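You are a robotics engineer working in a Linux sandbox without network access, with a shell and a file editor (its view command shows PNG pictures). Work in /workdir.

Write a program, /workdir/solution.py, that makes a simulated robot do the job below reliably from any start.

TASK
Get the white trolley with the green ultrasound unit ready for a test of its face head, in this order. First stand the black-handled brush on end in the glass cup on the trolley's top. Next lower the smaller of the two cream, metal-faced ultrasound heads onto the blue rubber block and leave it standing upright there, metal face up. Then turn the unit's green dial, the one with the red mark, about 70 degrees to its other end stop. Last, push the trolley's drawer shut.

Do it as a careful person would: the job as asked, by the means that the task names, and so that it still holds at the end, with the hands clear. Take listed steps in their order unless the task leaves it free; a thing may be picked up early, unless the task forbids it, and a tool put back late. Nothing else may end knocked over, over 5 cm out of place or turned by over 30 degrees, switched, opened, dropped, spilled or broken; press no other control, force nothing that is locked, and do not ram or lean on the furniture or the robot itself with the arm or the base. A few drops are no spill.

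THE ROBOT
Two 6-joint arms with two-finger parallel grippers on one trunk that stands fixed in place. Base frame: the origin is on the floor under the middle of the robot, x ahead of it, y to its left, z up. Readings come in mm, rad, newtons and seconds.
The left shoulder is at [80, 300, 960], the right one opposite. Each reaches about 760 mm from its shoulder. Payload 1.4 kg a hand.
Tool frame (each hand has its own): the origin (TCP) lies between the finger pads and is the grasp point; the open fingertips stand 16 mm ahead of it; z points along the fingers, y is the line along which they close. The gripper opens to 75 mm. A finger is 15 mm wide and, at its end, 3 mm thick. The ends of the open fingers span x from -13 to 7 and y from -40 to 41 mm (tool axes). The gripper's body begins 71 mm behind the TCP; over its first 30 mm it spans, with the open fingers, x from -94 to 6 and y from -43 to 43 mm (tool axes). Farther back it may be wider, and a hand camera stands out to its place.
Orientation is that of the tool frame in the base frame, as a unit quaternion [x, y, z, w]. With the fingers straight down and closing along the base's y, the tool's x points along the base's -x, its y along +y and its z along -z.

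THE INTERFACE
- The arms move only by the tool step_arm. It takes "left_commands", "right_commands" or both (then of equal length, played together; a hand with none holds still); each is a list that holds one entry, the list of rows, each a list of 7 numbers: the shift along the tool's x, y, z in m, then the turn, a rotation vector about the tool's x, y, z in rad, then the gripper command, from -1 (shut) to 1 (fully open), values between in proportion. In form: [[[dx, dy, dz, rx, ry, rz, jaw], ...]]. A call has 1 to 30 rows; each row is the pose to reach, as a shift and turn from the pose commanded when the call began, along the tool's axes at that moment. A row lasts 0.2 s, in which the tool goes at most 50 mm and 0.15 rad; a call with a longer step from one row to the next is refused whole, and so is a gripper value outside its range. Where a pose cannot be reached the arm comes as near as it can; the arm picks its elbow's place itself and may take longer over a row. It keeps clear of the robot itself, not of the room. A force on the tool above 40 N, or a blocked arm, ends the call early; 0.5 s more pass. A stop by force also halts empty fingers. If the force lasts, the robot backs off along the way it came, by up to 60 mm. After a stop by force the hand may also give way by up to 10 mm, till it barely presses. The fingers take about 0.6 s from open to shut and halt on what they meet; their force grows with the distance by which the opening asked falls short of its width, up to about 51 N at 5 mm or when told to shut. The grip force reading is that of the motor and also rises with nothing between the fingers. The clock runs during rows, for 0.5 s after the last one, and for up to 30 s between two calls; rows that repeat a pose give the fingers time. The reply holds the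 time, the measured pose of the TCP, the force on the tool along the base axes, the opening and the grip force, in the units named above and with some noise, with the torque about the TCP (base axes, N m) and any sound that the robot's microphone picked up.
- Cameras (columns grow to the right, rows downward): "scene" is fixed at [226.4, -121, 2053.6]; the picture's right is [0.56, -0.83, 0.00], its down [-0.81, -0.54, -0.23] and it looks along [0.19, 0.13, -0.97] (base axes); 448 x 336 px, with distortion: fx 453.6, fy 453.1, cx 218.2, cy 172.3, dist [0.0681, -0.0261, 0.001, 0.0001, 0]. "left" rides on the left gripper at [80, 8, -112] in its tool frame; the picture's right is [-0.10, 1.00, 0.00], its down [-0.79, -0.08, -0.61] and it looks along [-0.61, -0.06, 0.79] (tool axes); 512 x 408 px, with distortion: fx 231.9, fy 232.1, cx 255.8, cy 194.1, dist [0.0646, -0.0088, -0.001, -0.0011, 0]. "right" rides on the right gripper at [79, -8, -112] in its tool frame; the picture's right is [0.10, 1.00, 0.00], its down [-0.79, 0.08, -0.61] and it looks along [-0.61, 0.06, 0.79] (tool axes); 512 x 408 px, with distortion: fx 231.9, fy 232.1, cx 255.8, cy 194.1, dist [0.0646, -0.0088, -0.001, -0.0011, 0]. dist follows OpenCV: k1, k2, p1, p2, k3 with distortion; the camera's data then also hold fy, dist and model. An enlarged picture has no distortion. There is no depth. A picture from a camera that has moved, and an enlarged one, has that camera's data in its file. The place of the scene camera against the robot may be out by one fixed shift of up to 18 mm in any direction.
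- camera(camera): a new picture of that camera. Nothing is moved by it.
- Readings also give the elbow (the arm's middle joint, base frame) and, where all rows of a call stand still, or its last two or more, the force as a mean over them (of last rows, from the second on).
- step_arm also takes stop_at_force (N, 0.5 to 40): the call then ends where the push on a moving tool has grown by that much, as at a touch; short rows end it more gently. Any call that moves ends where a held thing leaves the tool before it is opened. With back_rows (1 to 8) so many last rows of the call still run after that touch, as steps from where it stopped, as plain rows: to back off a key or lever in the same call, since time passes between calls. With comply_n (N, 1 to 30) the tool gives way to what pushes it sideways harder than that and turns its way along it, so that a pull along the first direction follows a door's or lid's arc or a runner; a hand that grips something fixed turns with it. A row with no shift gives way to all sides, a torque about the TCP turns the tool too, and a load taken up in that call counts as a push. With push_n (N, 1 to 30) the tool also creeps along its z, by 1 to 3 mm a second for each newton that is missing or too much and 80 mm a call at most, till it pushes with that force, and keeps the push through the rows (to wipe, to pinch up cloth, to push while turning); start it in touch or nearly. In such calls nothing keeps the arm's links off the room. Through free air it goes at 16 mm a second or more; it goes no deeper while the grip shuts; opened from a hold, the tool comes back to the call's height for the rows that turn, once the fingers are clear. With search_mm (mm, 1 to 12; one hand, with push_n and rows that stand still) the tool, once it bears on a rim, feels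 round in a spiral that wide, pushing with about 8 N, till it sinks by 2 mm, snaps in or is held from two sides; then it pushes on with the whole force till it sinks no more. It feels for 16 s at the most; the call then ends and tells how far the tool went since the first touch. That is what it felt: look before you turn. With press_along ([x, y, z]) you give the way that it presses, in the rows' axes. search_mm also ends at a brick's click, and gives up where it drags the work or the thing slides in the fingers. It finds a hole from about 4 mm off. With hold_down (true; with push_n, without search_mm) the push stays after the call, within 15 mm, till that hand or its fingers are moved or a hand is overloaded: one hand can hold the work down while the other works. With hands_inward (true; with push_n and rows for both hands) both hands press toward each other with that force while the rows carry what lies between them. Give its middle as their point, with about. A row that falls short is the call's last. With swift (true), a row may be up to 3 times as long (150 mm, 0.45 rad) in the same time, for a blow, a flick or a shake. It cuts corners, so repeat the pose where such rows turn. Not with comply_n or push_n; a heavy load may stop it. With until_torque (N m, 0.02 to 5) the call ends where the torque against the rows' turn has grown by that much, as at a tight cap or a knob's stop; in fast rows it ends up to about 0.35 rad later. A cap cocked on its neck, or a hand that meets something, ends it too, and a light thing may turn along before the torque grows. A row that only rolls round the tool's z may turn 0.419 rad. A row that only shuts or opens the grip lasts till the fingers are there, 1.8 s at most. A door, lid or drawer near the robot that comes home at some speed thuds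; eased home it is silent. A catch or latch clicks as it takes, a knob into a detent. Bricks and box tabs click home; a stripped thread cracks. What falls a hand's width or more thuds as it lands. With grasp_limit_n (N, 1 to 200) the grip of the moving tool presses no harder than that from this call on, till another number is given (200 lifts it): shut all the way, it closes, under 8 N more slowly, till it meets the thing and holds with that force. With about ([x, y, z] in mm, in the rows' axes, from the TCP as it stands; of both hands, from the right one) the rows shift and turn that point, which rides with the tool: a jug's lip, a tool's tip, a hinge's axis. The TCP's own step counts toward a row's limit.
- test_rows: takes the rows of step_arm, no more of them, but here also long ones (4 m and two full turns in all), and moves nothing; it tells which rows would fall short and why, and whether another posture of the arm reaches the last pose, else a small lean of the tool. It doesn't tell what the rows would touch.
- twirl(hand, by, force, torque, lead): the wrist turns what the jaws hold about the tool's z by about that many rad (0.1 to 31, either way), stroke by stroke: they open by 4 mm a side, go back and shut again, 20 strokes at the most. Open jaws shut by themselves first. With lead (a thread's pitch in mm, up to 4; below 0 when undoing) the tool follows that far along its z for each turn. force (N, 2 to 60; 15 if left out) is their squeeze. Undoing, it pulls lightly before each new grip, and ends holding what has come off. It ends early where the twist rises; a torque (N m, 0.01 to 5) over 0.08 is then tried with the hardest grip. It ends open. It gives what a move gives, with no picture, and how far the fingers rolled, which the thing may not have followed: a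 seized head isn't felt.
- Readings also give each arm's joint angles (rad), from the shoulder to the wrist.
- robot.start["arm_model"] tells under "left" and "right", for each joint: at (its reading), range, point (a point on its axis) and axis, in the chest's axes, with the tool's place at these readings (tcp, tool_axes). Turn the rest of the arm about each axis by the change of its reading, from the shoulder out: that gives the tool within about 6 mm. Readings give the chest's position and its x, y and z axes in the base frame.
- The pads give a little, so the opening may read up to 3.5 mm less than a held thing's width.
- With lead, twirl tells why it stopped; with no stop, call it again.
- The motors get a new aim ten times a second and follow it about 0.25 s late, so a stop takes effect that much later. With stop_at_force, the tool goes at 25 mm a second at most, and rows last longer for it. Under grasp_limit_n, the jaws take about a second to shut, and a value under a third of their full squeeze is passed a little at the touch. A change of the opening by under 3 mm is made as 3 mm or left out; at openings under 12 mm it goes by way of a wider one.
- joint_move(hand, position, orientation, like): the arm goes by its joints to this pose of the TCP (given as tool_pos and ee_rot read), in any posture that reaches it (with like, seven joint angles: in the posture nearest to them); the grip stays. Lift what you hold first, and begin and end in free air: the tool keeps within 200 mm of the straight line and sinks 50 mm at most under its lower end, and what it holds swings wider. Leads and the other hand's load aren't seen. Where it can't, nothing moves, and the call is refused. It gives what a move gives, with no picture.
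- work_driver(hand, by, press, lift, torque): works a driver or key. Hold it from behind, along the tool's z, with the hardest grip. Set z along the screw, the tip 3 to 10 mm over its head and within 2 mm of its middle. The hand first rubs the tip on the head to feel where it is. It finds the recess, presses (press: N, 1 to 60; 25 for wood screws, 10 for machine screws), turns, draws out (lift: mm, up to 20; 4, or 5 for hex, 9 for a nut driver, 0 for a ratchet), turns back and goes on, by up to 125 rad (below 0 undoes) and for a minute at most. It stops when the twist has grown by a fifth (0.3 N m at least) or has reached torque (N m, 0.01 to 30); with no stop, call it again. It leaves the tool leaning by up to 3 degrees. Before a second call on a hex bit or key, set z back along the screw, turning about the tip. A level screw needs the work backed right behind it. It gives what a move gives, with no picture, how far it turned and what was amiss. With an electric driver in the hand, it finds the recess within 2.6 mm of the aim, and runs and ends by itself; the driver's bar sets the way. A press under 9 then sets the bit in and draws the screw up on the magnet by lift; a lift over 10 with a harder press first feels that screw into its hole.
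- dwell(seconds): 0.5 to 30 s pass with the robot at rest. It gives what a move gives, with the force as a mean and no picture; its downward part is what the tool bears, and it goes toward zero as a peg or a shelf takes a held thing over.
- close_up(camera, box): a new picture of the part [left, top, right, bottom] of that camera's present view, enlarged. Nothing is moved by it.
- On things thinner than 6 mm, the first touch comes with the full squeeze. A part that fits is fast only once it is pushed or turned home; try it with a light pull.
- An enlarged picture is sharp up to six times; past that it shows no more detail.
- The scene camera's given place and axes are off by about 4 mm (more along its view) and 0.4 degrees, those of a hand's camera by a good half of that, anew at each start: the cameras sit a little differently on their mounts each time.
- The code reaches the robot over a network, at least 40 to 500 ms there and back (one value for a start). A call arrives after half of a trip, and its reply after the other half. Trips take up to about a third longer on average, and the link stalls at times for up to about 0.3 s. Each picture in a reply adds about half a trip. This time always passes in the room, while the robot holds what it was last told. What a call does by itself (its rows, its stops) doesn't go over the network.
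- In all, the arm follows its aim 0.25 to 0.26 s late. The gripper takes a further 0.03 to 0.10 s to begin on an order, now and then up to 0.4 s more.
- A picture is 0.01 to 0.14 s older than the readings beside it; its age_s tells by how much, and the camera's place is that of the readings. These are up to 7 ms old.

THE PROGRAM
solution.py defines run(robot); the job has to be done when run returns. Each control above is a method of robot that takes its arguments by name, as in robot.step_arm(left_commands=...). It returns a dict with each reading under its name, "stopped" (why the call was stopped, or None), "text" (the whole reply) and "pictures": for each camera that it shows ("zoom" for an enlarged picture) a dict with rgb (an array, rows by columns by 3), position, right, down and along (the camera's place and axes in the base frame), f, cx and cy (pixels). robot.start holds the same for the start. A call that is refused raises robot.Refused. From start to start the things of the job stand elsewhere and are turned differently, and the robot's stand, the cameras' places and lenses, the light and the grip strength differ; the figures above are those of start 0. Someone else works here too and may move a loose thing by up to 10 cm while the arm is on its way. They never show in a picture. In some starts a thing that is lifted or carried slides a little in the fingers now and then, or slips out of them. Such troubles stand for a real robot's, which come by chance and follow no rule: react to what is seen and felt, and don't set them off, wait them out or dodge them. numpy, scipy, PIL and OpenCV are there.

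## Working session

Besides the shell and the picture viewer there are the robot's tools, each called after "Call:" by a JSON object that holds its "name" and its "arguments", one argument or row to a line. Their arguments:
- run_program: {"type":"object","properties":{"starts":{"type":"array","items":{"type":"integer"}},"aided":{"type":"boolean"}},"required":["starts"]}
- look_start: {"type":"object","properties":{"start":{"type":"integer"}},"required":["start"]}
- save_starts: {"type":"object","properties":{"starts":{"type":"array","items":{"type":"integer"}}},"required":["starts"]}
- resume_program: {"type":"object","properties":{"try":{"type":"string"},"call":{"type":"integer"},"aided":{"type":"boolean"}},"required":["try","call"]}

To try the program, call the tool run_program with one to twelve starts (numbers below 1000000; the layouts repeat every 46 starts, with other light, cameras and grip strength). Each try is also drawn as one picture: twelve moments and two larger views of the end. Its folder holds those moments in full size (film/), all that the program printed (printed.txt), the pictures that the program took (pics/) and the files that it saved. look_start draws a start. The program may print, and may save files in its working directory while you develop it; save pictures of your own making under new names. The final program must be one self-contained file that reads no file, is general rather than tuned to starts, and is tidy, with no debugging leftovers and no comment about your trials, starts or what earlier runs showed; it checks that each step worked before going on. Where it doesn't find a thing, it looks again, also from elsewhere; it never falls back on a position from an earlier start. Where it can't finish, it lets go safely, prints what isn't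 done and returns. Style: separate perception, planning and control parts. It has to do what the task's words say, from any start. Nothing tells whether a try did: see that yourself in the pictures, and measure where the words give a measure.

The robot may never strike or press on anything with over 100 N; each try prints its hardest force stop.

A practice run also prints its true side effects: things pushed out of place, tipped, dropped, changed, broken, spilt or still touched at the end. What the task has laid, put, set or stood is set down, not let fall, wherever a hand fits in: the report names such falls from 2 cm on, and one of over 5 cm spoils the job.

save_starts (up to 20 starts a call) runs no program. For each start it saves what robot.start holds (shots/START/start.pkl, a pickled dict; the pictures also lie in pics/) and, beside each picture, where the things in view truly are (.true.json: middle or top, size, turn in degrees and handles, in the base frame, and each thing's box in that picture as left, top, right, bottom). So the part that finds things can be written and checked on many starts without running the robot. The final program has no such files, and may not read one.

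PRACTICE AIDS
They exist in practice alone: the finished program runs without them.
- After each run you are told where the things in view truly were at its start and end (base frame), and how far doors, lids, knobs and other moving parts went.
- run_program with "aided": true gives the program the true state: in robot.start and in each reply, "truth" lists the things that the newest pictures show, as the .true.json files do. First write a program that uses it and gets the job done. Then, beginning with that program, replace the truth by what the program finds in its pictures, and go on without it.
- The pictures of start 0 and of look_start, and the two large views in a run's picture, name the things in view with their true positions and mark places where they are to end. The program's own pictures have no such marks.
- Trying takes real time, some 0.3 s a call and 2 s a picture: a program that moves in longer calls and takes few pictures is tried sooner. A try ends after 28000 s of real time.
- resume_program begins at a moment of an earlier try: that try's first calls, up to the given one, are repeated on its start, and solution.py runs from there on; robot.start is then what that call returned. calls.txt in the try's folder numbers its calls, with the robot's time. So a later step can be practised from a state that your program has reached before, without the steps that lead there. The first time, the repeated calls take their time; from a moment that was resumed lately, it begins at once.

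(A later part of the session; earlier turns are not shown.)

```bash
cd /workdir && cat src/7_job.py | tail -n +331
```

```text
    def take_head(self):
        head = self.locate('head')
        opening = NECK_OPENING if lies(head) else HEAD_OPENING
        move = plan_head(self.planners(opening), head, self.things['block'])
        if not move and in_drawer(head):
            self.widen_drawer('the head is out of reach')
            return self.take_head()
        if not move:
            raise Setback('the head is out of reach')
        hand = self.hands[move.side]
        tools = self.close_in(hand, 'head', move.pick, opening, 42)
        hand.line(tools[-1], 0.25, 2.5)
        self.grasp(hand, 'head', tools, opening)
        if lies(head):
            self.lift(hand)
            self.travel(hand, move.place.joints[0], 0.4)
        return hand

    def head_path(self, hand):
        _, held, _, opening = hand.hold
        place = plan_head_carry(self.planner(hand, opening), hand.tool() @ held, self.things['block'], held)
        if not place:
            self.put_down(hand, hand.hold.way_back)
            raise Setback('the head, as it was held, could not go onto the block')
        return place.tools

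    def review_head(self, hand):
        """Looks at the block and, best from the side, at the held head; returns how far it is off and leans."""
        middle = self.middle('block') + 90 * UP
        beside = self.eyes.views(middle, 130, [self.other(hand).side])
        views = beside + self.eyes.views(middle, 170, [hand.side])
        if not self.review_hold(hand, beside):
            self.review_hold(hand, views)
        if not self.spot('block', views):
            self.locate('block')
        head = hand.tool() @ hand.hold.pose
        return length((head - self.things['block'])[:2, 3]), np.arccos(min(head[Z, Z], 1))

    def set_head(self):
        if self.is_lost('head') and 'head' in self.delivered and self.head_stands(self.hands['left']):
            return
        hand = self.holder('head') or self.take_head()
        hand.line(self.head_path(hand)[1], 0.25)
        self.review_hold(hand, self.eyes.views(carry(hand.tool() @ hand.hold.pose, [70 * UP])[0], 170, [hand.side]))
        for first in (True, False, False, False, False, False):
            tools = self.head_path(hand)
            hand.line(tools[1], 0.25, 4)
            self.delivered.add('head')
            hand.line(tools[2:4] if first else tools[3], 0.3, 2.5)
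            if first:
                self.take_post(self.other(hand), self.middle('block') + np.outer((0, 70, 150), UP), 'head',
                               along=hand.tool()[:3, Y])
            off, lean = self.review_head(hand)
            if off < 10 and lean < 2.5 * DEG:
                down = shift(z=TOP + BLOCK_HEIGHT - (hand.tool() @ hand.hold.pose)[Z, 3]) @ hand.tool()
                hand.line(shift(z=-6) @ down, 0.12)
                off, lean = self.review_head(hand)
                if off < 18 and lean < 3.5 * DEG:
                    break
        else:
            raise Setback('the head could not be brought upright over the block')
        self.release(hand)
        if not self.head_stands(hand):
            self.things.pop('head')
            raise Setback('the head is not standing on the block')

    def head_stands(self, hand):
        def finder(views, rng):
            return find_head(views, rng, TOP + BLOCK_HEIGHT)

        match = self.inspect('head', finder, [self.middle('block') + 100 * UP], 150, *LOOKS['head'][1:3], hand)
        if match:
            self.things['head'] = match.pose
        return match is not None and length((match.pose - self.things['block'])[:2, 3]) < 32

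    # ---- the dial and the drawer

    def choose(self, what, plans):
        """The cheapest of the two arms' plans, and that arm."""
        options = [(plan, hand) for plan, hand in zip(plans, self.hands.values()) if plan]
        if not options:
            raise Trouble(f'the {what} is out of reach')
        return min(options, key=lambda option: option[0].cost)

    def twist_dial(self, hand, plan):
        hand.line(plan.tools[1] @ shift(z=-22), 0.3, 3)
        self.eyes.views(DIAL, 1000, [hand.side])
        hand.line(plan.tools[1], 0.15, 2.5)
        if not WIDTHS['dial'][0] < hand.grip(0, 25) < WIDTHS['dial'][1]:
            raise Setback('the dial is not in the fingers')
        hand.line(plan.tools[2:-1], 0.5)
        hand.grip(DIAL_OPENING)
        hand.line(plan.tools[-1], 0.25)

    def rub_dial(self, hand, plan, force):
        """Rolls the dial under the edge of a finger that bears down on it with that force."""
        hand.line(plan.tools[1], 0.15, 2)
        hand.line(plan.tools[2], 0.1)
        hand.line(hand.tool(), 0.25, force=-force * UP)
        hand.line(plan.tools[3], 0.1, force=force * (unit(plan.tools[3, :3, 3] - plan.tools[2, :3, 3]) / 2 - UP))
        hand.line(plan.tools[4:], 0.2)

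    def turn_dial(self):
        """The mark sweeps evenly about upright. It is stroked across until the dial clicks or goes no further."""
        angle, stalls, force = self.read_dial(self.hands['right']), 0, 6
        way = self.dial_way = self.dial_way or -np.sign(angle)
        for _ in range(9):
            planners = self.planners(DIAL_OPENING)
            stroke = np.clip(DIAL_SWEEP / 2 - way * angle, 0, DIAL_SWEEP - 6 * DEG) + 20 * DEG
            twists = [plan_dial(planner, way * stroke) for planner in planners]
            plan, hand = self.choose('dial', twists if any(twists) else [plan_dial_rub(p, way) for p in planners])
            self.start_on(hand, plan, DIAL_OPENING)
            clicks = hand.clicks
            if any(twists):
                self.twist_dial(hand, plan)
            else:
                self.rub_dial(hand, plan, force)
            before, angle = angle, self.read_dial(hand)
            stalls = stalls + 1 if way * (angle - before) < 6 * DEG else 0
            force = min(force + 3 * stalls, 15)
            if way * angle > DIAL_SWEEP / 2 - 12 * DEG and (hand.clicks > clicks or stalls > 1):
                return
        raise Trouble('the dial does not go to its other stop')

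    def widen_drawer(self, trouble):
        """Pulls the drawer further out, to get at what has fallen into it; if it is out already, that is trouble."""
        more = min(WIDE_OPEN - self.drawer, 55)
        if more < 20:
            raise Trouble(trouble)
        plan, hand = self.choose('drawer', [plan_drawer_pull(p, self.drawer, more) for p in self.planners(0)])
        self.start_on(hand, plan, 0)
        hand.line(plan.tools[2], 0.25, 3)
        for extra in (4, 20, 40):
            hand.line(shift(y=-extra) @ plan.tools[3], 0.2)
            if hand.tool()[Y, 3] < plan.tools[3][Y, 3] + 10:
                break
        hand.line(shift(y=hand.tool()[Y, 3] + 20 - plan.tools[4][Y, 3]) @ plan.tools[4:], 0.25)
        before, self.drawer = self.drawer, self.drawer + more
        moved = shift(y=before - self.read_drawer(hand))
        self.things.update({name: moved @ frame for name, frame in self.things.items() if in_drawer(frame)})
        if self.drawer < before + 10:
            raise Setback('the drawer did not come out')

    def shut_drawer(self):
        """Pushes ever harder until the catch clicks, and then looks from afar."""
        out = self.read_drawer(self.hands['right'])
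        self.drawer = 0.
        planners, self.drawer = self.planners(0), out
        plan, hand = self.choose('drawer', [plan_drawer(planner, out) for planner in planners])
        self.start_on(hand, plan, 0)
        clicks = hand.clicks
        for beyond in (6, 16, 28, 42, 58):
            hand.line(shift(y=beyond) @ plan.tools[-1], 0.25)
            if hand.clicks > clicks or hand.force() > 30:
                break
        self.drawer = max(plan.tools[-1][Y, 3] - hand.tool()[Y, 3], 0)
        felt_home = hand.clicks > clicks or self.drawer < 3
        hand.line(shift(y=-50 - self.drawer) @ plan.tools[-1], 0.3)
        self.rest(hand)
        if self.read_drawer(hand) > (15 if felt_home else 6):
            raise Setback('the drawer is not shut')

    # ---- after a setback, and at the end

    def back_off(self):
        """Opens fingers that hold nothing of use, and draws them back."""
        for hand in self.hands.values():
            if hand.opening < BRUSH_OPENING and not hand.has_hold():
                hand.hold = None
                hand.grip(min(hand.width() + BRUSH_OPENING, OPEN))
                hand.retreat(50)

    def clear_hands(self):
        for hand in self.hands.values():
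            if hand.hold:
                self.put_down(hand, hand.hold.way_back)
        for hand in self.hands.values():
            self.rest(hand)

    def persist(self, step):
        """Carries out a step, trying again after setbacks; if one comes twice running, from the very start."""
        setbacks = []
        for attempt in range(10):
            try:
                if attempt:
                    self.back_off()
                if attempt > 1 and setbacks[-1] == setbacks[-2]:
                    self.clear_hands()
                return step()
            except Setback as setback:
                setbacks.append(str(setback))
                print(f'Setback: {setback}')
        raise Trouble('no attempt worked')


def run(robot):
    job = Job(robot)
    steps = [('stand the brush in the cup', job.stand_brush), ('set the face head on the block', job.set_head),
             ('turn the dial', job.turn_dial), ('shut the drawer', job.shut_drawer)]
    try:
        job.find_trolley()
        job.persist(job.survey)
        while steps:
            job.persist(steps[0][1])
            steps.pop(0)
        print('The job is done.')
    except (Trouble, Setback) as trouble:
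        print(f'Stopped: {trouble}. Not done:', '; '.join(name for name, _ in steps))
    try:
        if job.eyes.calibration:
            job.back_off()
            job.persist(job.clear_hands)
    except (Trouble, Setback) as trouble:
        print(f'The hands could not be cleared: {trouble}')
```

```bash
cd /workdir && cat src/5_planning.py
```

```text
# ======================================================================================================================
# Planning
# ======================================================================================================================

Plan = namedtuple('Plan', 'cost index tools joints clearance')
Move = namedtuple('Move', 'cost side pick place')


def cheapest(options):
    return min(filter(None, options), key=lambda option: option.cost, default=None)


def post(x, y, low, high, radius, half=0.):
    """An obstacle: a box with its upright sides pushed out by a radius."""
    return [x - half, x + half, y - half, y + half, low, high, radius]


def obstacles(things, drawer):
    """What the arms keep clear of, by name, from the known poses of things and how far the drawer is out."""
    room = {
        'board': [[-280, 280, -14, 380, 0, TOP, 0]],
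        'unit': [[-148, 238, 73, 309, TOP, 1033, 12], PANEL + [0]] + [post(b[X], 63, 846, 868, 0, 8) for b in BUTTONS],
        'dial': [[159, 181, 40, 59, 842, 864, 0]],
        'frame': [[-301, -280, -21, 385, 0, 825, 0], [280, 301, -21, 385, 0, 825, 0],
                  [-155, 235, 205, 290, 1033, 1195, 0], [-280, -160, 255, 380, TOP, 835, 0]],
        'drawer': [[*wall, 0] for wall in drawer_walls(drawer)],
        'tray': [[-276, 276, DRAWER_FRONT[2] - drawer, -14, 637, TRAY + 13, 0]],
        'knob': [[-15, 15, KNOB[Y] - drawer, -14, 693, 723, 0]],
        'surroundings': [[-3000, 3000, 430, 3000, 0, 3000, 0], [380, 3000, -3000, 3000, 0, 3000, 0],
                         [-3000, 3000, -3000, 3000, 0, 590, 0]]}
    for name, frame in things.items():
        x, y, z = frame[:3, 3]
        if name == 'cup':
            room[name] = [post(x, y, z, z + CUP_HEIGHT, 32)]
        elif name == 'block':
            room[name] = [post(x, y, z, z + BLOCK_HEIGHT, 20, 28)]
        else:
            balls = carry_balls(frame, BALLS[name])
            room[name] = [post(x, y, z - r * .7, z + r * .7, r) for x, y, z, r in balls]
            if name == 'head' and not lies(frame):
                room['head margin'] = [post(x, y, z, z + HEAD_HEIGHT + 3, 30)]
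    return room


class Planner:
    """Reach, clearance and routes of one arm, in true joint angles and the trolley's frame."""

    def __init__(self, arm, calibration, room, other, opening, load=NO_BALLS):
        self.arm, self.calibration, self.trolley = arm, calibration, calibration.trolley()
        self.room, self.other, self.opening, self.loaded = room, other, opening, len(load) > 0
        offsets = calibration.offsets(arm.side)
        self.low, self.high = arm.low + np.maximum(offsets, 0) + 0.04, arm.high + np.minimum(offsets, 0) - 0.04
        self.least_bend = 0.18 + max(offsets[2], 0)
        self.names = np.array([name for name, solids in room.items() for _ in solids])
        self.solids = np.array([solid for solids in room.values() for solid in solids], np.float32)
        x, y, z = calibration.mounts['scene'][:3, 3]
        self.trunk = np.array(TRUNK + [post(x, y, z - 100, z + 500, 90)], np.float32)
        fingers = finger_balls(opening)
        self.balls = LINK_BALLS + [np.concatenate([PALM_BALLS, fingers, load])]
        self.contact = np.r_[np.zeros(sum(map(len, LINK_BALLS)) + len(PALM_BALLS), bool),
                             (fingers[:, Z] > -35) & (not self.loaded), np.ones(len(load), bool)]

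    def without(self, name, load=NO_BALLS):
        room = {key: solids for key, solids in self.room.items() if name not in key}
        return Planner(self.arm, self.calibration, room, self.other, self.opening, load)

    def holding(self, name, held):
        """The planner for when this thing is in the hand, at that pose in the tool's frame."""
        return self.without(name, carry_balls(held, BALLS[name]))

    def tools(self, q):
        return inverse(self.trolley) @ self.arm.tool(q)

    def joints(self, tools):
        """Joint angles for tool poses, and how much (rad) is left to the nearest limit."""
        q, bend = self.arm.solve(self.trolley @ tools)
        return q, np.minimum(np.minimum(q - self.low, self.high - q).min(-1), (bend - self.least_bend) / 2)

    def clearance(self, q, touching=()):
        """The least gap to anything; the load, or else the fingertips, may meet what is named as touching."""
        balls = self.arm.balls(q, self.balls, inverse(self.trolley))
        gaps = solid_gaps(balls[..., :3], self.solids) - balls[..., 3:]
        gaps[..., np.outer(self.contact, np.isin(self.names, touching))] = 1e3
        return np.minimum(gaps.min((-1, -2)), np.minimum(self.own_clearance(q, 0), self.own_clearance(q, 1)))

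    def own_clearance(self, q, as_read):
        """The least gap to the robot itself, either truly or as the robot reckons it from its readings."""
        other, other_q = self.other
        balls = self.arm.balls(q - as_read * self.calibration.offsets(self.arm.side), ROUGH_BALLS)
        others = other.balls(other_q - as_read * self.calibration.offsets(other.side), ROUGH_BALLS)
        upper, fore, hand = len(ROUGH_BALLS[0]), len(ROUGH_BALLS[1]), len(ROUGH_BALLS[-1])
        trunk = solid_gaps(balls[..., upper:, :3], self.trunk) - balls[..., upper:, 3:]
        return np.min([trunk.min((-1, -2)), ball_gaps(balls[..., upper:, :], others) - 10,
                       ball_gaps(balls[..., -hand:, :], balls[..., :upper + fore, :]) + 25], 0)

    def best(self, paths, costs, least, ample, touching=()):
        """The cheapest of many tool paths that can be reached and stay clear; tight ones cost more."""
        q, spare = self.joints(paths)
        spare = np.where((np.abs(np.diff(q, axis=1)) < 0.7).all((1, 2)), spare.min(1), -1)
        costs = costs + 12 * np.maximum(0.15 - spare, 0)
        order, plan = np.argsort(np.where(spare > 0, costs, np.inf))[:min((spare > 0).sum(), 2400)], None
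        for first in range(0, len(order), 60):
            batch = order[first:first + 60]
            if plan and costs[batch[0]] >= plan.cost:
                break
            clear = self.clearance(q[batch], touching).min(1)
            total = np.where(clear > least, costs[batch] + 3 * ramp(clear, ample, least) ** 2, np.inf)
            k = total.argmin()
            if total[k] < (plan.cost if plan else np.inf):
                plan = Plan(total[k], batch[k], paths[batch[k]], q[batch[k]], clear[k])
        return plan

    def route(self, start, goal, margin, rng):
        """Joint waypoints from start to goal that keep the margin, except close to tight ends; None if none."""
        ends, way = np.array([start, goal]), None
        room = np.minimum(self.clearance(ends), margin) - 4

        def free(q):
            return self.clearance(q) > np.minimum((room + 40 * length(q[:, None] - ends)).min(1), margin)

        def passable(a, b):
            q = np.linspace(a, b, int(np.abs(b - a).sum() / 0.04) + 2)
            return free(q[::6]).all() and free(q).all()

        def usable(nodes, count):
            nodes = np.clip(nodes, self.low + 0.02, self.high - 0.02)
            reached, spare = self.joints(self.tools(nodes))
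            nodes = nodes[(spare > 0) & (np.abs(reached - nodes).max(1) < 1e-3)]
            return nodes[free(nodes)][:count]

        if passable(start, goal):
            return ends
        rounds = 3
        for spread in (.1, .2, .08, .5, .35, .15):
            guide = ends if way is None else way
            away = self.tools(ends)[np.arange(80) % 2] @ shift(z=-rng.uniform(0, 280, 80))
            away = usable(self.joints(shift(*rng.normal((0, 0, 30), 150 * spread, (80, 3)).T) @ away)[0], 30)
            pool = np.r_[guide, away] if way is None else guide
            first = rng.integers(len(pool) - 1, size=200)
            between = pool[first] + rng.uniform(size=(200, 1)) * (pool[first + 1] - pool[first])
            nodes = np.r_[ends, guide[1:-1], away, usable(between + rng.normal(0, spread, between.shape), 35)]
            a, b = np.triu_indices(len(nodes), 1)
            middles, costs = (nodes[a] + nodes[b]) / 2, np.zeros((len(nodes),) * 2)
            costs[a, b] = np.where(free(middles), self.effort(nodes[b] - nodes[a], middles), 0)
            found = shortest_way(nodes, costs + costs.T, passable)
            way, rounds = (way, rounds) if found is None else (found, rounds - 1)
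            if not rounds:
                break
        return way

    def effort(self, changes, middles):
        """The cost of legs of a route. A load is best kept low and over the trolley."""
        x, y, z = self.tools(middles)[:, :3, 3].T
        exposed = (np.maximum(z - 950, 0) + np.maximum(-y - 90, 0) + np.maximum(np.abs(x) - 270, 0)) / 100
        return length(changes * [1.5, 1.5, 1.2, .8, .8, .5]) * (1 + exposed * (1 if self.loaded else 0.1)) + 0.3


def shortest_way(nodes, costs, passable):
    """The cheapest way from the first node to the second; a cost of 0 means no leg. Legs are checked as needed."""
    checked = set()
    for _ in range(400):
        before, way = dijkstra(costs, indices=1, return_predecessors=True)[1], [0]
        if before[0] < 0:
            break
        while way[-1] != 1:
            way.append(before[way[-1]])
        for a, b in zip(way, way[1:]):
            if (a, b) not in checked and not passable(nodes[a], nodes[b]):
                costs[a, b] = costs[b, a] = 0
                break
            checked.add((a, b))
        else:
            return nodes[way]
    return None


def ball_gaps(balls, others):
    """The least gap between two sets of balls."""
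    apart = length(balls[..., :, None, :3] - others[..., None, :, :3])
    return (apart - balls[..., :, None, 3] - others[..., None, :, 3]).min((-1, -2))


def solid_gaps(points, solids):
    """Signed distance of points from each obstacle."""
    out = [np.maximum(solids[:, 2 * k] - points[..., k, None], points[..., k, None] - solids[:, 2 * k + 1])
           for k in (X, Y, Z)]
    flat = np.hypot(np.maximum(out[X], 0), np.maximum(out[Y], 0)) + np.minimum(np.maximum(out[X], out[Y]), 0)
    flat -= solids[:, 6]
    return np.hypot(np.maximum(flat, 0), np.maximum(out[Z], 0)) + np.minimum(np.maximum(flat, out[Z]), 0)


def in_sight(eyes, targets, boxes):
    """For each eye and target: whether no box is between them."""
    return np.array([ray_entry(eye, targets - eye, boxes).min(-1) > 0.97 for eye in eyes])


def plan_view(planner, now, targets, boxes, margin, avoid, rng, distance=(200, 420), along=None):
    """A pose from which the hand's camera sees the targets past its own fingers, unlike the poses to avoid.

    It looks along the given line, either way, as far as it can."""
    count, middle = 5000, targets.mean(0)
    azimuth, rise = rng.uniform(0, 2 * np.pi, count), rng.uniform(15 * DEG, 75 * DEG, count)
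    back = vectors(np.cos(azimuth) * np.cos(rise), np.sin(azimuth) * np.cos(rise), np.sin(rise))
    cameras = facing(middle + back * rng.uniform(*distance, (count, 1)), -back, rng.normal(size=(count, 3)))
    cameras = cameras @ spin(X, -rng.uniform(18, 28, count) * DEG)
    tools = cameras @ inverse(planner.calibration.mount(planner.arm.side))
    q, spare = planner.joints(tools)
    if not (spare > 0.05).any():
        return None
    cameras, tools, q = cameras[spare > 0.05], tools[spare > 0.05], q[spare > 0.05]

    def seen(points):
        local = carry(inverse(cameras), points)
        across, down = np.moveaxis(local[..., :2] / np.maximum(local[..., 2:], 1), -1, 0)
        framed = (np.abs(across) < 0.95) & (np.abs(down) < 0.75) & ((down < -0.17) | (np.abs(across) > 0.75))
        return (framed & in_sight(cameras[:, :3, 3], points, boxes)).mean(1)

    marks = np.r_[grid(PANEL[:2], [55], PANEL[4:]), grid(UNIT[:2], [55], (790, 1030)), [[45, 50, 857]]]
    head_on = ramp(unit(marks[-1] - cameras[:, :3, 3])[:, Y], 0, 0.45)
    costs = 12 * (1 - seen(targets)) + 4 * (1 - seen(marks) * (1 + head_on) / 2) + 0.4 * length(q - now)
    costs += length(cameras[:, :3, 3] - middle) / 300 + 0.5 * length(q - planner.arm.rest)
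    if along is not None:
        costs += 8 * (1 - np.abs(unit(cameras[:, :3, 3] - middle) @ along))
    for earlier in avoid:
        costs += 3 * np.exp(-length(q - earlier) ** 2 / 0.7)
    return planner.best(tools[:, None], costs, margin, margin + 15)


BRUSH_OPENING, HEAD_OPENING, NECK_OPENING, DIAL_OPENING = 28., 70., 52., 36.
HOVER, WIDE_OPEN = 27., 205.


def plan_brush_pick(planner, brush, along, tilt, flip):
    """Down onto a lying brush, that far from the handle's end and with the fingers tilted toward that end."""
    lean = np.arange(-45, 46, 5) * DEG
    axis = facing(carry(brush, [(0, 0, along)])[0], brush[:3, Z], -UP) @ spin(Z, lean)
    hand = spin(Y, np.pi / 2 + tilt) @ spin(Z, flip) @ shift(x=1, z=-FINGERTIP)
    lowest = carry(axis @ hand, grid((-8, 6), (-8, 8), [FINGERTIP]))[..., Z].min(1)
    grasps = axis @ shift(x=(lowest - axis[:, Z, 3] + 5) / np.cos(lean)) @ hand
    above = pose(place=150 * UP if in_drawer(brush) else 70 * unit(UP - grasps[:, :3, Z])) @ grasps
    costs = (lean / (14 * DEG)) ** 2 + (tilt / (35 * DEG)) ** 2
    touching = ('tray',) if in_drawer(brush) else ('board', 'drawer')
    return planner.without('brush').best(slide(above, grasps, 6 if in_drawer(brush) else 3), costs, 4, 20, touching)


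def overhang(name, frame):
    """How far a lying thing has to go toward the front to be out from under the unit or the trolley's top."""
    x, y, _, radius = carry_balls(frame, BALLS[name]).T
    edge = BOARD[2] if in_drawer(frame) else np.where(x > UNIT[0] - radius, PANEL[2], np.inf)
    return max((y + radius + 4 - edge).max(), 0)


def plan_brush_drag(planner, brush):
    """Shut fingertips onto a brush that lies hard by the unit or under its edge, toward the front with it, and up."""
    planner, body = planner.without('brush'), carry(brush, BALLS['brush'][:, :3])
    around = planner.without('board').without('unit').without('drawer').solids
    drags = vectors((0, 35, -35, 70, -70), min(14 - body[:, Y].mean(), -20), 0)
    swept = body[:, None, None] + drags * np.linspace(.2, 1, 5)[:, None, None]
    drag = drags[np.minimum(solid_gaps(swept, around).min((0, 1, 3)), 14).argmax()]
    along, lean, swing, flip = grid(np.arange(10, 161, 10), np.arange(30, 71, 10) * DEG, np.arange(-45, 46, 15) * DEG,
                                    (0, np.pi)).T
    spots = carry(brush, vectors(0, 0, along))
    behind = np.minimum(UNIT[2] - 12 + 16 * lean - spots[:, Y], 6)
    on = pose(place=spots + vectors(0, behind, 7)) @ spin(Z, swing) @ spin(X, np.pi + lean) @ spin(Z, flip)
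    on = on @ shift(x=1, z=-FINGERTIP)
    off = pose(place=drag) @ on
    paths = np.stack([shift(y=-55, z=45) @ on, shift(y=-8, z=9) @ on, on, off, shift(y=-5, z=45) @ off], 1)
    costs = ((along - 90) / 60) ** 2 + (swing / (30 * DEG)) ** 2 + ((lean - 50 * DEG) / (25 * DEG)) ** 2
    costs += ((6 - behind) / 3) ** 2 + 1e3 * (behind < -3) + ramp(off[:, Y, 3], -15, -35) * 5
    plan = planner.best(paths, costs, 3, 15, ('board', 'unit', 'drawer'))
    return plan if plan and plan.cost < 1e3 else None


def plan_brush_place(planner, cup, held, bristles_down, now=None):
    """Down into the cup, to where the brush leans away from the block, then the hand back."""
    planner, held = planner.holding('brush', held), held @ brush_end(bristles_down)
    azimuth, lean, roll = grid(np.arange(0, 181, 30), (6, 13, 20), np.arange(0, 360, 15)).T * DEG
    turn = spin(Z, azimuth) @ spin(Y, lean) @ spin(Z, roll)
    foot = cup @ spin(Z, azimuth) @ shift(x=-45 * np.tan(lean), z=CUP_FLOOR + 3)
    above = cup @ shift(z=CUP_HEIGHT + 30) @ turn @ inverse(held)
    inside = pose(place=foot[:, :3, 3]) @ turn @ inverse(held)
    paths = np.concatenate([slide(above, inside, 3), (inside @ shift(z=-60))[:, None]], 1)
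    costs = ((azimuth - np.pi / 2) / (80 * DEG)) ** 2 + ((lean - 12 * DEG) / (10 * DEG)) ** 2
    if now is not None:
        costs += length(planner.joints(above)[0] - now)
    return planner.best(paths, costs, 4, 20, ('cup', 'board', 'block'))


def plan_brush(planners, brush, cup, bristles_down):
    """The arm and its way to pick up the brush, such that it can then be put into the cup."""
    options = []
    for planner in planners:
        for along, tilt, flip in grid((108, 124) + (140, 152) * bristles_down, np.arange(0, 51, 10) * DEG, (0, np.pi)):
            grip = (BRUSH_LENGTH - along, -tilt, flip) if bristles_down else (along, tilt, flip)
            pick = plan_brush_pick(planner, brush, *grip)
            place = pick and plan_brush_place(planner, cup, inverse(pick.tools[-1]) @ brush, bristles_down)
            awkward = 6 * bristles_down + max(along - 124, 0) / 20
            options.append(place and Move(pick.cost + place.cost + awkward, planner.arm.side, pick, place))
    return cheapest(options)


def plan_brush_shift(planners, brush, cup):
    """A move of the brush to another spot on the ledge; its cost includes the way on from there into the cup."""
    room, options = planners[0].without('brush').without('board').without('drawer'), []
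    spots = [lying_brush(x, 8, yaw) for x, yaw in grid(np.arange(-20, 141, 40), (0, np.pi))]
    spots = [spot for spot in spots if solid_gaps(carry(spot, BALLS['brush'][:, :3]), room.solids).min() > 25]
    onward = [(plan_brush(planners, spot, cup, False), spot) for spot in spots]
    for planner in planners:
        for grip in grid((55, 85, 115), np.arange(-30, 31, 15) * DEG, (0, np.pi)):
            pick = plan_brush_pick(planner, brush, *grip)
            for then, spot in onward:
                place = pick and then and plan_brush_pick(planner, spot, *grip)
                if place:
                    cost = 1 + pick.cost + length(place.joints[0] - pick.joints[0]) + place.cost / 3 + then.cost
                    options.append(Move(cost, planner.arm.side, pick, place))
    return cheapest(options)


def plan_head_carry(planner, head, block, held):
    """The upright head up, round the unit's corner, over the block and down on it, then the hand back."""
    turn = np.arange(-90, 91, 15) * DEG
    start, goal = head[:3, 3].copy(), block[:3, 3] + BLOCK_HEIGHT * UP
    if start[X] > UNIT[0] - 25:
        start[Y] = min(start[Y], PANEL[2] - 38)
    corner = np.array([min(start[X], UNIT[0] - 45), start[Y]])
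    high = max(start[Z], goal[Z] + HOVER)
    stops = [(start, 0), ((*start[:2], high), 0), ((*corner, high), .5), ((*goal[:2], high), 1), (goal, 1)]
    yaw = np.arctan2(head[Y, X], head[X, X])
    paths = np.stack([shift(*place) @ spin(Z, yaw + turn * part) @ inverse(held) for place, part in stops], 1)
    paths = np.concatenate([paths, paths[:, -1:] @ shift(z=-75)], 1)
    return planner.holding('head', held).best(paths, (turn / (70 * DEG)) ** 2, 3, 20, ('board', 'block'))


def head_grips(fallen):
    """Tool poses in the head's frame, and their costs. It stands best held by the collar, with the camera under the
    hand, where it sees the whole head. Lying, it is taken by the neck."""
    azimuth, pitch, flip = grid(np.arange(0, 360, 10 if fallen else 15), np.arange(5 if fallen else 35, 76, 10),
                                (0, 180)).T * DEG
    grips = shift(z=68 if fallen else 122) @ spin(Z, azimuth) @ spin(Y, np.pi / 2 + pitch) @ spin(Z, flip)
    if fallen:
        return grips @ shift(x=3, z=-6), ((pitch - 25 * DEG) / (25 * DEG)) ** 2
    return grips @ shift(x=8, z=4), ((pitch - 55 * DEG) / (25 * DEG)) ** 2 + 4 * (grips[:, Z, X] > 0)


def plan_head(planners, head, block):
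    """The arm and its way to take the head such that it can then be set on the block; if fallen, it is stood up."""
    grips, costs = head_grips(lies(head))
    grasps, starts, touching, options = head @ grips, [head], ('head',), []
    paths = slide(grasps @ shift(z=-85), grasps, 3)
    if lies(head):
        above = (TOP + 85 - head[Z, 3]) * UP - 25 * grasps[:, :3, Z]
        paths, costs = slide(pose(place=above) @ grasps, grasps, 6), costs + (grasps[:, Z, Y] / 0.3) ** 2
        starts = block @ shift(z=BLOCK_HEIGHT + HOVER) @ spin(Z, np.arange(0, 360, 15) * DEG)
        touching += ('tray' if in_drawer(head) else 'board',)
    for planner in planners:
        untried = costs.copy()
        for _ in range(30 if lies(head) else 8):
            pick = planner.without('margin').best(paths, untried, 4, 20, touching)
            if not pick or pick.cost > 1e3:
                break
            untried[pick.index] = 1e3
            place = cheapest(plan_head_carry(planner, start, block, inverse(grips[pick.index])) for start in starts)
            options.append(place and Move(pick.cost + place.cost, planner.arm.side, pick, place))
    return cheapest(options)


def plan_dial(planner, wanted):
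    """In to pinch the dial, a stroke about its axis (clockwise above 0), as long as wanted if it can be, and out."""
    roll, tilt, stroke, bite = grid(np.arange(0, 360, 10) * DEG, np.arange(-60, 61, 10) * DEG,
                                    wanted * np.array([1, .7, .5, .35, .25]), (12, 8)).T
    reach = 7 * np.abs(np.sin(tilt)) * np.cos(tilt)
    hand = spin(X, np.pi) @ shift(z=bite - reach) @ spin(Y, tilt) @ shift(x=1, z=-FINGERTIP)
    turning = np.stack([on_front(DIAL, roll + stroke * part) @ hand for part in np.linspace(0, 1, 7)], 1)
    paths = np.concatenate([turning[:, :1] @ shift(z=-60), turning, turning[:, -1:] @ shift(z=-45)], 1)
    costs = (tilt / (25 * DEG)) ** 2 + 8 * (1 - stroke / wanted) + (12 - bite) / 4
    return planner.best(paths, costs, 2, 8, ('dial',))


def plan_dial_rub(planner, way):
    """For a dial too far off to pinch: a finger down onto its top, across it (clockwise for 1), up and away."""
    pitch, slant, roll, near, stroke = grid(*[np.arange(*span) * DEG for span in ((2, 21, 2), (8, 25), (0, 21, 10))],
                                            (1, -2), (14, 11, 8, 6)).T
    hand = spin(Z, slant) @ spin(Y, np.pi / 2 + pitch) @ spin(Z, roll) @ shift(-6, -DIAL_OPENING / 2 - 1.5, -FINGERTIP)
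    first, last = (near, near + stroke)[::int(way)]
    stops = [(-45, -20, 35), (first, 0, 14), (first, 0, 0), (last, 0, 0), (last - 3, 0, 16), (-45, -20, 35)]
    paths = np.stack([shift(*(DIAL + (0, 6, DIAL_RADIUS))) @ shift(*stop) @ hand for stop in stops], 1)
    return planner.best(paths, (14 - stroke) / 2 + (1 - near) / 2, 2, 10, ('dial',))


def plan_drawer_pull(planner, out, more):
    """Shut fingertips down behind the drawer's front, out with it, and up again."""
    x, swing, tilt, roll = grid(np.arange(-200, 201, 40), np.arange(-45, 46, 15) * DEG, np.arange(-30, 31, 15) * DEG,
                                np.arange(0, 360, 30) * DEG).T
    hook = shift(x, DRAWER_FRONT[3] - out + 24, 715) @ spin(Y, swing) @ spin(X, np.pi + tilt) @ spin(Z, roll)
    hook = hook @ shift(z=-FINGERTIP)
    paths = np.stack([shift(y=y, z=z) @ hook for y, z in ((0, 75), (0, 35), (0, 0), (-more - 18, 0), (5 - more, 0),
                                                         (5 - more, 75))], 1)
    costs = (swing / (30 * DEG)) ** 2 + ((tilt + 8 * DEG) / (12 * DEG)) ** 2 + (x / 150) ** 2 + hook[:, Y, X] + 1
    return planner.best(paths, costs, 6, 20, ('drawer',))


def plan_drawer(planner, out):
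    """Shut fingertips against the drawer's front, along with it and a little beyond its shut place."""
    x, swing, pitch, roll = grid([-220, -150, -90, -45, 45, 90], np.arange(-60, 61, 15) * DEG,
                                 np.arange(0, 61, 15) * DEG, np.arange(0, 360, 45) * DEG).T
    shut = shift(x, DRAWER_FRONT[2], 705) @ spin(Z, swing) @ spin(X, -np.pi / 2 - pitch) @ spin(Z, roll)
    shut = shut @ shift(z=-FINGERTIP)
    slant = np.arccos(shut[:, Y, Z])
    costs = (slant / (35 * DEG)) ** 2 + (x / 150) ** 2
    costs += np.where(planner.joints(shift(y=50) @ shut)[1] > 0, 0, 5)
    costs += np.where(planner.joints(shift(y=-out - 40) @ shut)[1] > 0, 0, 1e3)
    return planner.best(slide(shift(y=-out - 40) @ shut, shut, 4), costs, 8, 25, ('drawer', 'tray', 'board'))
```

```bash
cd /workdir && cat src/2_models.py; cat t35.py; cat t34.py
```

```text
# ======================================================================================================================
# Models: the arms
# ======================================================================================================================

class Arm:
    """Kinematics of one arm in the base frame. Joints: yaw, three pitches, wrist swing, roll."""
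    SHOULDER, UPPER, FORE, ELBOW, WRIST, TOOL_X, TOOL_Z = 20., 264., 245., 60., 74.2, 43.8, 166.1
    JOINTS = [0, 1, 3, 4, 5, 6]
    ZERO = np.array([0, 0, 0, 0, np.pi / 2, 0])
    RANGE = np.array([[-2.583, 3.019], [-1.536, 2.059], [0.035, 3.054], [-1.536, 1.536], [0.035, 3.107],
                      [-2.059, 2.059]])
    MASSES = [((0, 0, 130), 1.2), ((-55, 0, 130), 0.9), ((-30, 0, 55), 0.45), ((0, 0, 10), 0.4), ((-40, 0, -85), 0.7)]

    def __init__(self, side):
        self.side = side
        mirror = 1 if side == 'left' else -1
        self.base = np.array([60., 300. * mirror, 960.])
        self.sign = np.array([-mirror, 1, 1, 1, -mirror, -mirror])
        ends = (self.RANGE - self.ZERO[:, None]) * self.sign[:, None]
        self.low, self.high = ends.min(1), ends.max(1)
        self.rest = np.array([22. * mirror, -8, 98, 80, 0, 45 * mirror]) * DEG

    def links(self, q):
        """Frames of the upper arm, the forearm, the two wrist links and the tool."""
        q = np.moveaxis(np.asarray(q, float), -1, 0)
        upper = shift(*self.base) @ spin(Z, q[0]) @ shift(x=self.SHOULDER) @ spin(Y, q[1])
        fore = upper @ shift(z=self.UPPER) @ spin(Y, q[2])
        wrist = fore @ shift(x=-self.ELBOW, z=self.FORE) @ spin(Y, q[3])
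        swing = wrist @ shift(z=self.WRIST) @ spin(X, q[4])
        return [upper, fore, wrist, swing, swing @ spin(Z, q[5]) @ shift(x=self.TOOL_X, z=self.TOOL_Z)]

    def tool(self, q):
        return self.links(q)[-1]

    def balls(self, q, parts, frame=np.eye(4)):
        """Balls fixed to the links, in the base frame or as carried by another."""
        return np.concatenate([carry_balls(frame @ link, part) for link, part in zip(self.links(q), parts)],
                              -2).astype(np.float32)

    def solve(self, tool):
        """Joint angles for tool poses, and how far the elbow is from stretched (negative: out of reach)."""
        turn = tool[..., :3, :3]
        wrist = tool[..., :3, 3] - turn[..., Z] * self.TOOL_Z - turn[..., X] * self.TOOL_X - self.base
        yaw = np.arctan2(wrist[..., Y], wrist[..., X])
        local = spin(Z, -yaw)[..., :3, :3] @ turn
        pitch = np.arctan2(local[..., X, Z], local[..., Z, Z]) % (2 * np.pi)
        out = length(wrist[..., :2]) - self.SHOULDER - self.WRIST * np.sin(pitch)
        rise = wrist[..., Z] - self.WRIST * np.cos(pitch)
        fore = np.hypot(self.FORE, self.ELBOW)
        cosine = (out ** 2 + rise ** 2 - self.UPPER ** 2 - fore ** 2) / (2 * self.UPPER * fore)
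        bend = np.arccos(np.clip(cosine, -1, 1))
        shoulder = np.arctan2(out, rise) - np.arctan2(fore * np.sin(bend), self.UPPER + fore * np.cos(bend))
        elbow = bend + np.arctan2(self.ELBOW, self.FORE)
        q = np.stack([yaw, shoulder, elbow, pitch - shoulder - elbow, -np.arcsin(np.clip(local[..., Y, Z], -1, 1)),
                      np.arctan2(local[..., Y, X], local[..., Y, Y])], -1)
        return q, np.where(cosine > 1, 1 - cosine, bend)

    def weight(self, q):
        """Torque of the arm's own weight on each joint (N m)."""
        links = self.links(q)
        torque = np.zeros(np.shape(q))
        for joint, (link, axis) in enumerate([(0, Y), (1, Y), (2, Y), (3, X), (3, Z)], start=1):
            for frame, (centre, mass) in list(zip(links, self.MASSES))[joint - 1:]:
                lever = (carry(frame, [centre])[..., 0, :] - links[link][..., :3, 3]) / 1000
                torque[..., joint] += (links[link][..., :3, axis] * np.cross(lever, -9.81 * mass * UP)).sum(-1)
        return torque


LINK_BALLS = [np.array(balls, float) for balls in (
    chain((0, 0, 60), (0, 0, 264), 5, 40),
    chain((0, 0, 0), (-55, 0, 55), 2, 42) + chain((-60, 0, 90), (-60, 0, 245), 6, 37),
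    chain((0, 0, 30), (-60, 0, 45), 3, 27) + chain((-45, 0, 72), (-65, 0, 72), 2, 37),
    chain((0, 0, -5), (0, 0, 65), 4, 32))]
PALM_BALLS = np.array([(88, 0, -122, 24)] + chain((0, 0, -122), (60, 0, -122), 4, 9)
                      + [(x, y, -86, 17) for x in (-8, -32, -56, -80) for y in (-28, 0, 28)], float)
ROUGH_BALLS = [part[::2] for part in LINK_BALLS] + [np.array(
    [(88, 0, -122, 24)] + [(x, y, -80, 26) for x in (-12, -72) for y in (-26, 26)]
    + [(-4, y, z, 22) for y in (-24, 24) for z in (-38, -4)], float)]
FINGER_SECTIONS = [(14, 4, (-6, -1, 4)), (7, 6, (-10, -3, 3)), (-2, 9, (-14, 1)), (-14, 12, (-20, 0)),
                   (-28, 16, (-28, -2)), (-44, 20, (-42, -22, -3)), (-62, 24, (-80, -55, -30, -5))]
FINGER_HULL = [(6, 0, 16), (6, 3, 16), (-8, 0, 16), (-8, 3, 16), (7, 0, -72), (7, 26, -68), (-90, 0, -62),
               (-90, 26, -62), (6, 20, -45)]
PALM_HULL = grid((-94, 8), (-46, 46), (-74, -100))
TRUNK = [[-75, 165, -430, 430, 780, 880, 0], [-100, 50, -60, 60, 0, 2500, 30], [60, 60, 300, 300, 860, 1000, 62],
         [60, 60, -300, -300, 860, 1000, 62], [-3000, 3000, -3000, 3000, 1500, 3000, 0]]
OPEN, FINGERTIP = 75., 16.


def finger_balls(opening):
    return np.array([(x, side * (opening + thick) / 2, z, thick / 2)
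                     for side in (-1, 1) for z, thick, xs in FINGER_SECTIONS for x in xs])


def carry_balls(frame, balls):
    centres = carry(frame, balls[:, :3])
    return np.concatenate([centres, np.broadcast_to(balls[:, 3:], centres.shape[:-1] + (1,))], -1)


# ======================================================================================================================
# Models: the trolley and the things on it. Boxes are [x from, x to, y from, y to, z from, z to].
# ======================================================================================================================

TOP = 765.
BOARD = [-277, 277, -13, 379, 747.3, TOP]
UNIT = [-160, 250, 61, 321, 782, 1032.7]
PANEL = [-144.8, 234.5, 59, 61, 815.5, 900.7]
SCREEN = [23.3, 217, 231, 232, 1080, 1179]
MONITOR = [12, 228, 232, 255, 1069, 1190]
RAILS = [[-298, -283, 0, 364, 798, 822], [283, 298, 0, 364, 798, 822]]
POSTS = [[x, x + 21, y, y + 36, 0, 824] for x in (-301, 280) for y in (-20.5, 348)]
DRAWER_FRONT = np.array([-275.6, 275.6, -21.4, -7.5, 637.5, 744.2])
KNOB, DRAWER_TRAVEL, TRAY = np.array([0, -38.5, 708]), 270., 650.
DIAL = np.array([170, 40.5, 853])
DIAL_RADIUS, DIAL_SWEEP, MARK_HEIGHT = 11., 70 * DEG, 1.4
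BUTTONS = [np.array([45, 55.8, 857]), np.array([-95, 55.6, 857])]
SOLIDS = np.array([UNIT, PANEL, BOARD] + RAILS + POSTS + [MONITOR], float)


def drawer_walls(out):
    """The front and the two sides of the drawer when it is that far out."""
    front = DRAWER_FRONT - (0, 0, out, out, 0, 0)
    return np.array([front] + [[x, x + 28, front[2], BOARD[2], *front[4:]] for x in (-276, 248)])


def ground(y):
    """The height that a thing lies at when its middle is that far back: on the trolley's top or in the drawer."""
    return np.where(y > BOARD[2] - 3, TOP, TRAY)


def in_drawer(frame):
    return frame[Z, 3] < DRAWER_FRONT[5]


def lies(frame):
    return abs(frame[Z, Z]) < 0.5


def lathe(tint, profile, weight=1., step=3.):
    """A patch of colour on a surface of revolution about z, from a profile of (height, radius)."""
    points, normals = [], []
    for (z0, r0), (z1, r1) in zip(profile, profile[1:]):
        rings = max(round(np.hypot(z1 - z0, r1 - r0) / step), 1)
        for t in (np.arange(rings) + .5) / rings:
            radius = r0 + t * (r1 - r0)
            count = max(round(2 * np.pi * radius / step), 1)
            angle = (np.arange(count) + 0.618 * len(points)) * 2 * np.pi / count
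            points.append(vectors(radius * np.cos(angle), radius * np.sin(angle), z0 + t * (z1 - z0)))
            normals.append(unit(vectors((z1 - z0) * np.cos(angle), (z1 - z0) * np.sin(angle), r0 - r1)))
    return tint, np.concatenate(points), np.concatenate(normals), weight * step ** 2


def sheet(tint, points, normal, area):
    return tint, points, np.tile(np.array(normal, float), (len(points), 1)), area


class Outline:
    """The edges that a body of revolution shows: its two sides, and rims given as (height, radius, upward lean)."""

    def __init__(self, profile, rims):
        heights, radii = np.array(profile, float).T
        self.z = np.arange(heights[0] + 1.5, heights[-1], 3)
        self.radius = np.interp(self.z, heights, radii)
        self.flare = np.interp(self.z + .5, heights, radii) - np.interp(self.z - .5, heights, radii)
        angle = np.arange(24) * np.pi / 12
        outward = vectors(np.cos(angle), np.sin(angle), 0)
        self.rim = np.concatenate([outward * radius + z * UP for z, radius, _ in rims])
        self.rim_normal = np.concatenate([outward + lean * UP for _, _, lean in rims])

    def seen_from(self, eyes):
        """Points, tangents and the length of edge that each stands for, for eyes (n x 1 x 3) in the body's frame."""
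        cosine = (self.radius + self.flare * (eyes[..., Z] - self.z)) / (length(eyes[..., :2]) + 1e-6)
        parts = []
        for side in (-1, 1):
            angle = np.arctan2(eyes[..., Y], eyes[..., X]) + side * np.arccos(np.clip(cosine, -1, 1))
            outward = vectors(np.cos(angle), np.sin(angle), 0)
            points = outward * self.radius[:, None] + self.z[:, None] * UP
            parts.append((points, outward * self.flare[:, None] + UP,
                          3 * (np.abs(cosine) < 1) * length(unit(eyes - points)[..., :2])))
        rim = np.broadcast_to(self.rim, (len(eyes),) + self.rim.shape)
        front = (self.rim_normal * (eyes - rim)).sum(-1) > 0
        parts.append((rim, unit(np.cross(UP, rim)), front * length(rim[..., :2]) * np.pi / 12))
        return [np.concatenate(part, 1) for part in zip(*parts)]


Shape = namedtuple('Shape', 'patches outline', defaults=[None])
BRUSH_LENGTH, FERRULE = 175., 128.
HEAD_HEIGHT, CUP_HEIGHT, CUP_FLOOR, BLOCK_HEIGHT = 138., 90., 7., 36.
BRUSH = Shape([lathe('dark', [(1, 3.6), (115, 5)], 1, 2), lathe('gold', [(117, 5.2), (140, 5.2)], 4, 2),
               lathe('hair', [(144, 4), (172, 4)], 1, 2)],
              Outline([(0, 3.6), (115, 5), (140, 5.2)], [(0, 3, -1), (116, 5.2, 0), (140.5, 5.2, 0)]))
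HEAD = Shape([lathe('plain', [(4, 13.5), (12, 16.3), (75, 15.4), (106, 23.7), (118, 24)], 0.5, 4),
              lathe('sage', [(119, 25), (130, 25), (130, 22)], 4, 2.5)],
             Outline([(0, 9.5), (4, 13.5), (12, 16.3), (75, 15.4), (106, 23.7), (118, 24.2), (120, 25), (130, 25)],
                     [(0, 9.5, -0.6), (119, 24.7, 0), (130, 24.7, 0.5), (138, 20.5, 3)]))
CUP = Shape([lathe('amber', [(2, 29), (90, 31.5), (90, 0)], 1, 4), lathe('clear', [(0, 39), (5, 35)], 5, 4)],
            Outline([(0, 29), (90, 31.5)], [(0, 29, 0), (90, 31.5, 9)]))
BLOCK_TOP = grid(*[np.arange(-40, 41, 4)] * 2, [BLOCK_HEIGHT])
BLOCK_SIDE = grid([42], np.arange(-36, 37, 4), np.arange(14, 33, 4))
BLOCK = Shape([sheet('blue', BLOCK_TOP[length(BLOCK_TOP[:, :2]) < 52], UP, 16)] + [
    sheet('blue', carry(spin(Z, a), BLOCK_SIDE), (np.cos(a), np.sin(a), 0), 16) for a in np.arange(4) * np.pi / 2])
DRAWER_KNOB = Shape([lathe('black', [(-7, 14.5), (-2, 14), (0, 10), (0, 0)], 1, 2),
                     sheet('pale', grid(np.r_[-60:-33:4, 36:61:4], np.arange(-20, 21, 4), [-17]), UP, 4),
                     sheet('pale', grid(np.arange(-60, 61, 4), [36], (-28, -24, -20)), (0, 1, 0), 6)])
BALLS = {'brush': np.array(chain((0, 0, 5), (0, 0, 169), 12, 6)),
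         'head': np.array(chain((0, 0, 15), (0, 0, 85), 4, 18) + [(0, 0, 105, 23), (0, 0, 121, 25)])}
NO_BALLS = np.zeros((0, 4))


import pickle,glob,sys
from core import *
np.set_printoptions(precision=1,suppress=True,linewidth=220)
arms={s:Arm(s) for s in('left','right')}
def chi(c,d):
    I=d['info']@np.linalg.inv(np.eye(6)+Calibration.NOISE@d['info']); m=difference(d['cam'],c.predict(d['name'],d['q'],d['way'])[0]); return m@I@m
if __name__=='__main__':
  for f in sorted(glob.glob('cal/*.pkl')):
    D=pickle.load(open(f,'rb')); row=f[4:-4]
    for fixed in (0,1):
      c=Calibration(D['F'],arms,D['mounts'])
      if fixed: c.spread[:3]*=.02
      for d in D['data']: c.add(d['name'],d['q'],d['way'],d['cam'],d['info'])
      e=difference(c.trolley(),D['F']); row+=' || %s %.1f'%(e[3:5].round(),e[2]/DEG) if not fixed else ' ||'
      for s in arms:
        r=[chi(c,d) for d in D['data'] if d['name']==s]
        row+=' %s n%d med %.1f max %.0f'%(s[0],len(r),np.median(r),max(r))
    print(row, np.round(D['chest'][0]).tolist())
"""Thorough alignments of all hand pictures of a run -> cal/RUN.pkl"""
import sys,core,os
from replay import *
cv2.setNumThreads(1)
rng=np.random.default_rng(1); DATA=[]
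def fit(self,name,picture):
    guess,doubt=self.calibration.predict(name,*self.state(name))
    self.mask(name,picture,guess); picture.screens=self.screens()+(-6,6,-6,6,0,3)
    rs=[align(picture,guess,doubt+s*Calibration.NOISE,rng) for s in ((0,) if name=='scene' else (0,16,40,60))]
    cam,info,n,f=max(rs,key=lambda r:r[2])
    if name!='scene' and n>25: cam,info,n,f=max([(cam,info,n,f),align(picture,cam,np.diag([.5*DEG]*3+[3]*3)**2,rng)],key=lambda r:r[2])
    if n>25 and f>(.42 if name=='scene' else .55):
        self.calibration.add(name,*self.state(name),cam,info); self.aligned[name]+=1
        q,way=self.state(name); DATA.append(dict(name=name,q=q,way=way,cam=cam,info=info,n=n,f=f,w=None if q is None else self.hands[name].width(),first=rs[0][2:]))
        return cam,n
    return guess,0
Eyes.fit=fit
for run in sys.argv[1:]:
    DATA.clear(); seen=0
    for k,name,v,eyes in replay('runs/'+run):
        for d in DATA[seen:]: d['k']=k
        seen=len(DATA)
    rec=pickle.load(open('runs/%s/rec.pkl'%run,'rb'))
    t=[t for t in rec[0][2]['truth'] if t['name']=='white trolley drawer'][0]
    v=-unit(t['axis']); F=pose(np.stack([[v[1],-v[0],0],v,UP],1),np.r_[np.array(t['centre'][:2])+v[:2]*(t['now']-100),0])
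    pickle.dump(dict(data=list(DATA),F=F,mounts=eyes.mounts,trolley=eyes.calibration.trolley(),chest=[rec[0][2][k] for k in('chest position','chest axes')]),open('cal/%s.pkl'%run,'wb')); print(run,len(DATA),flush=True)
```

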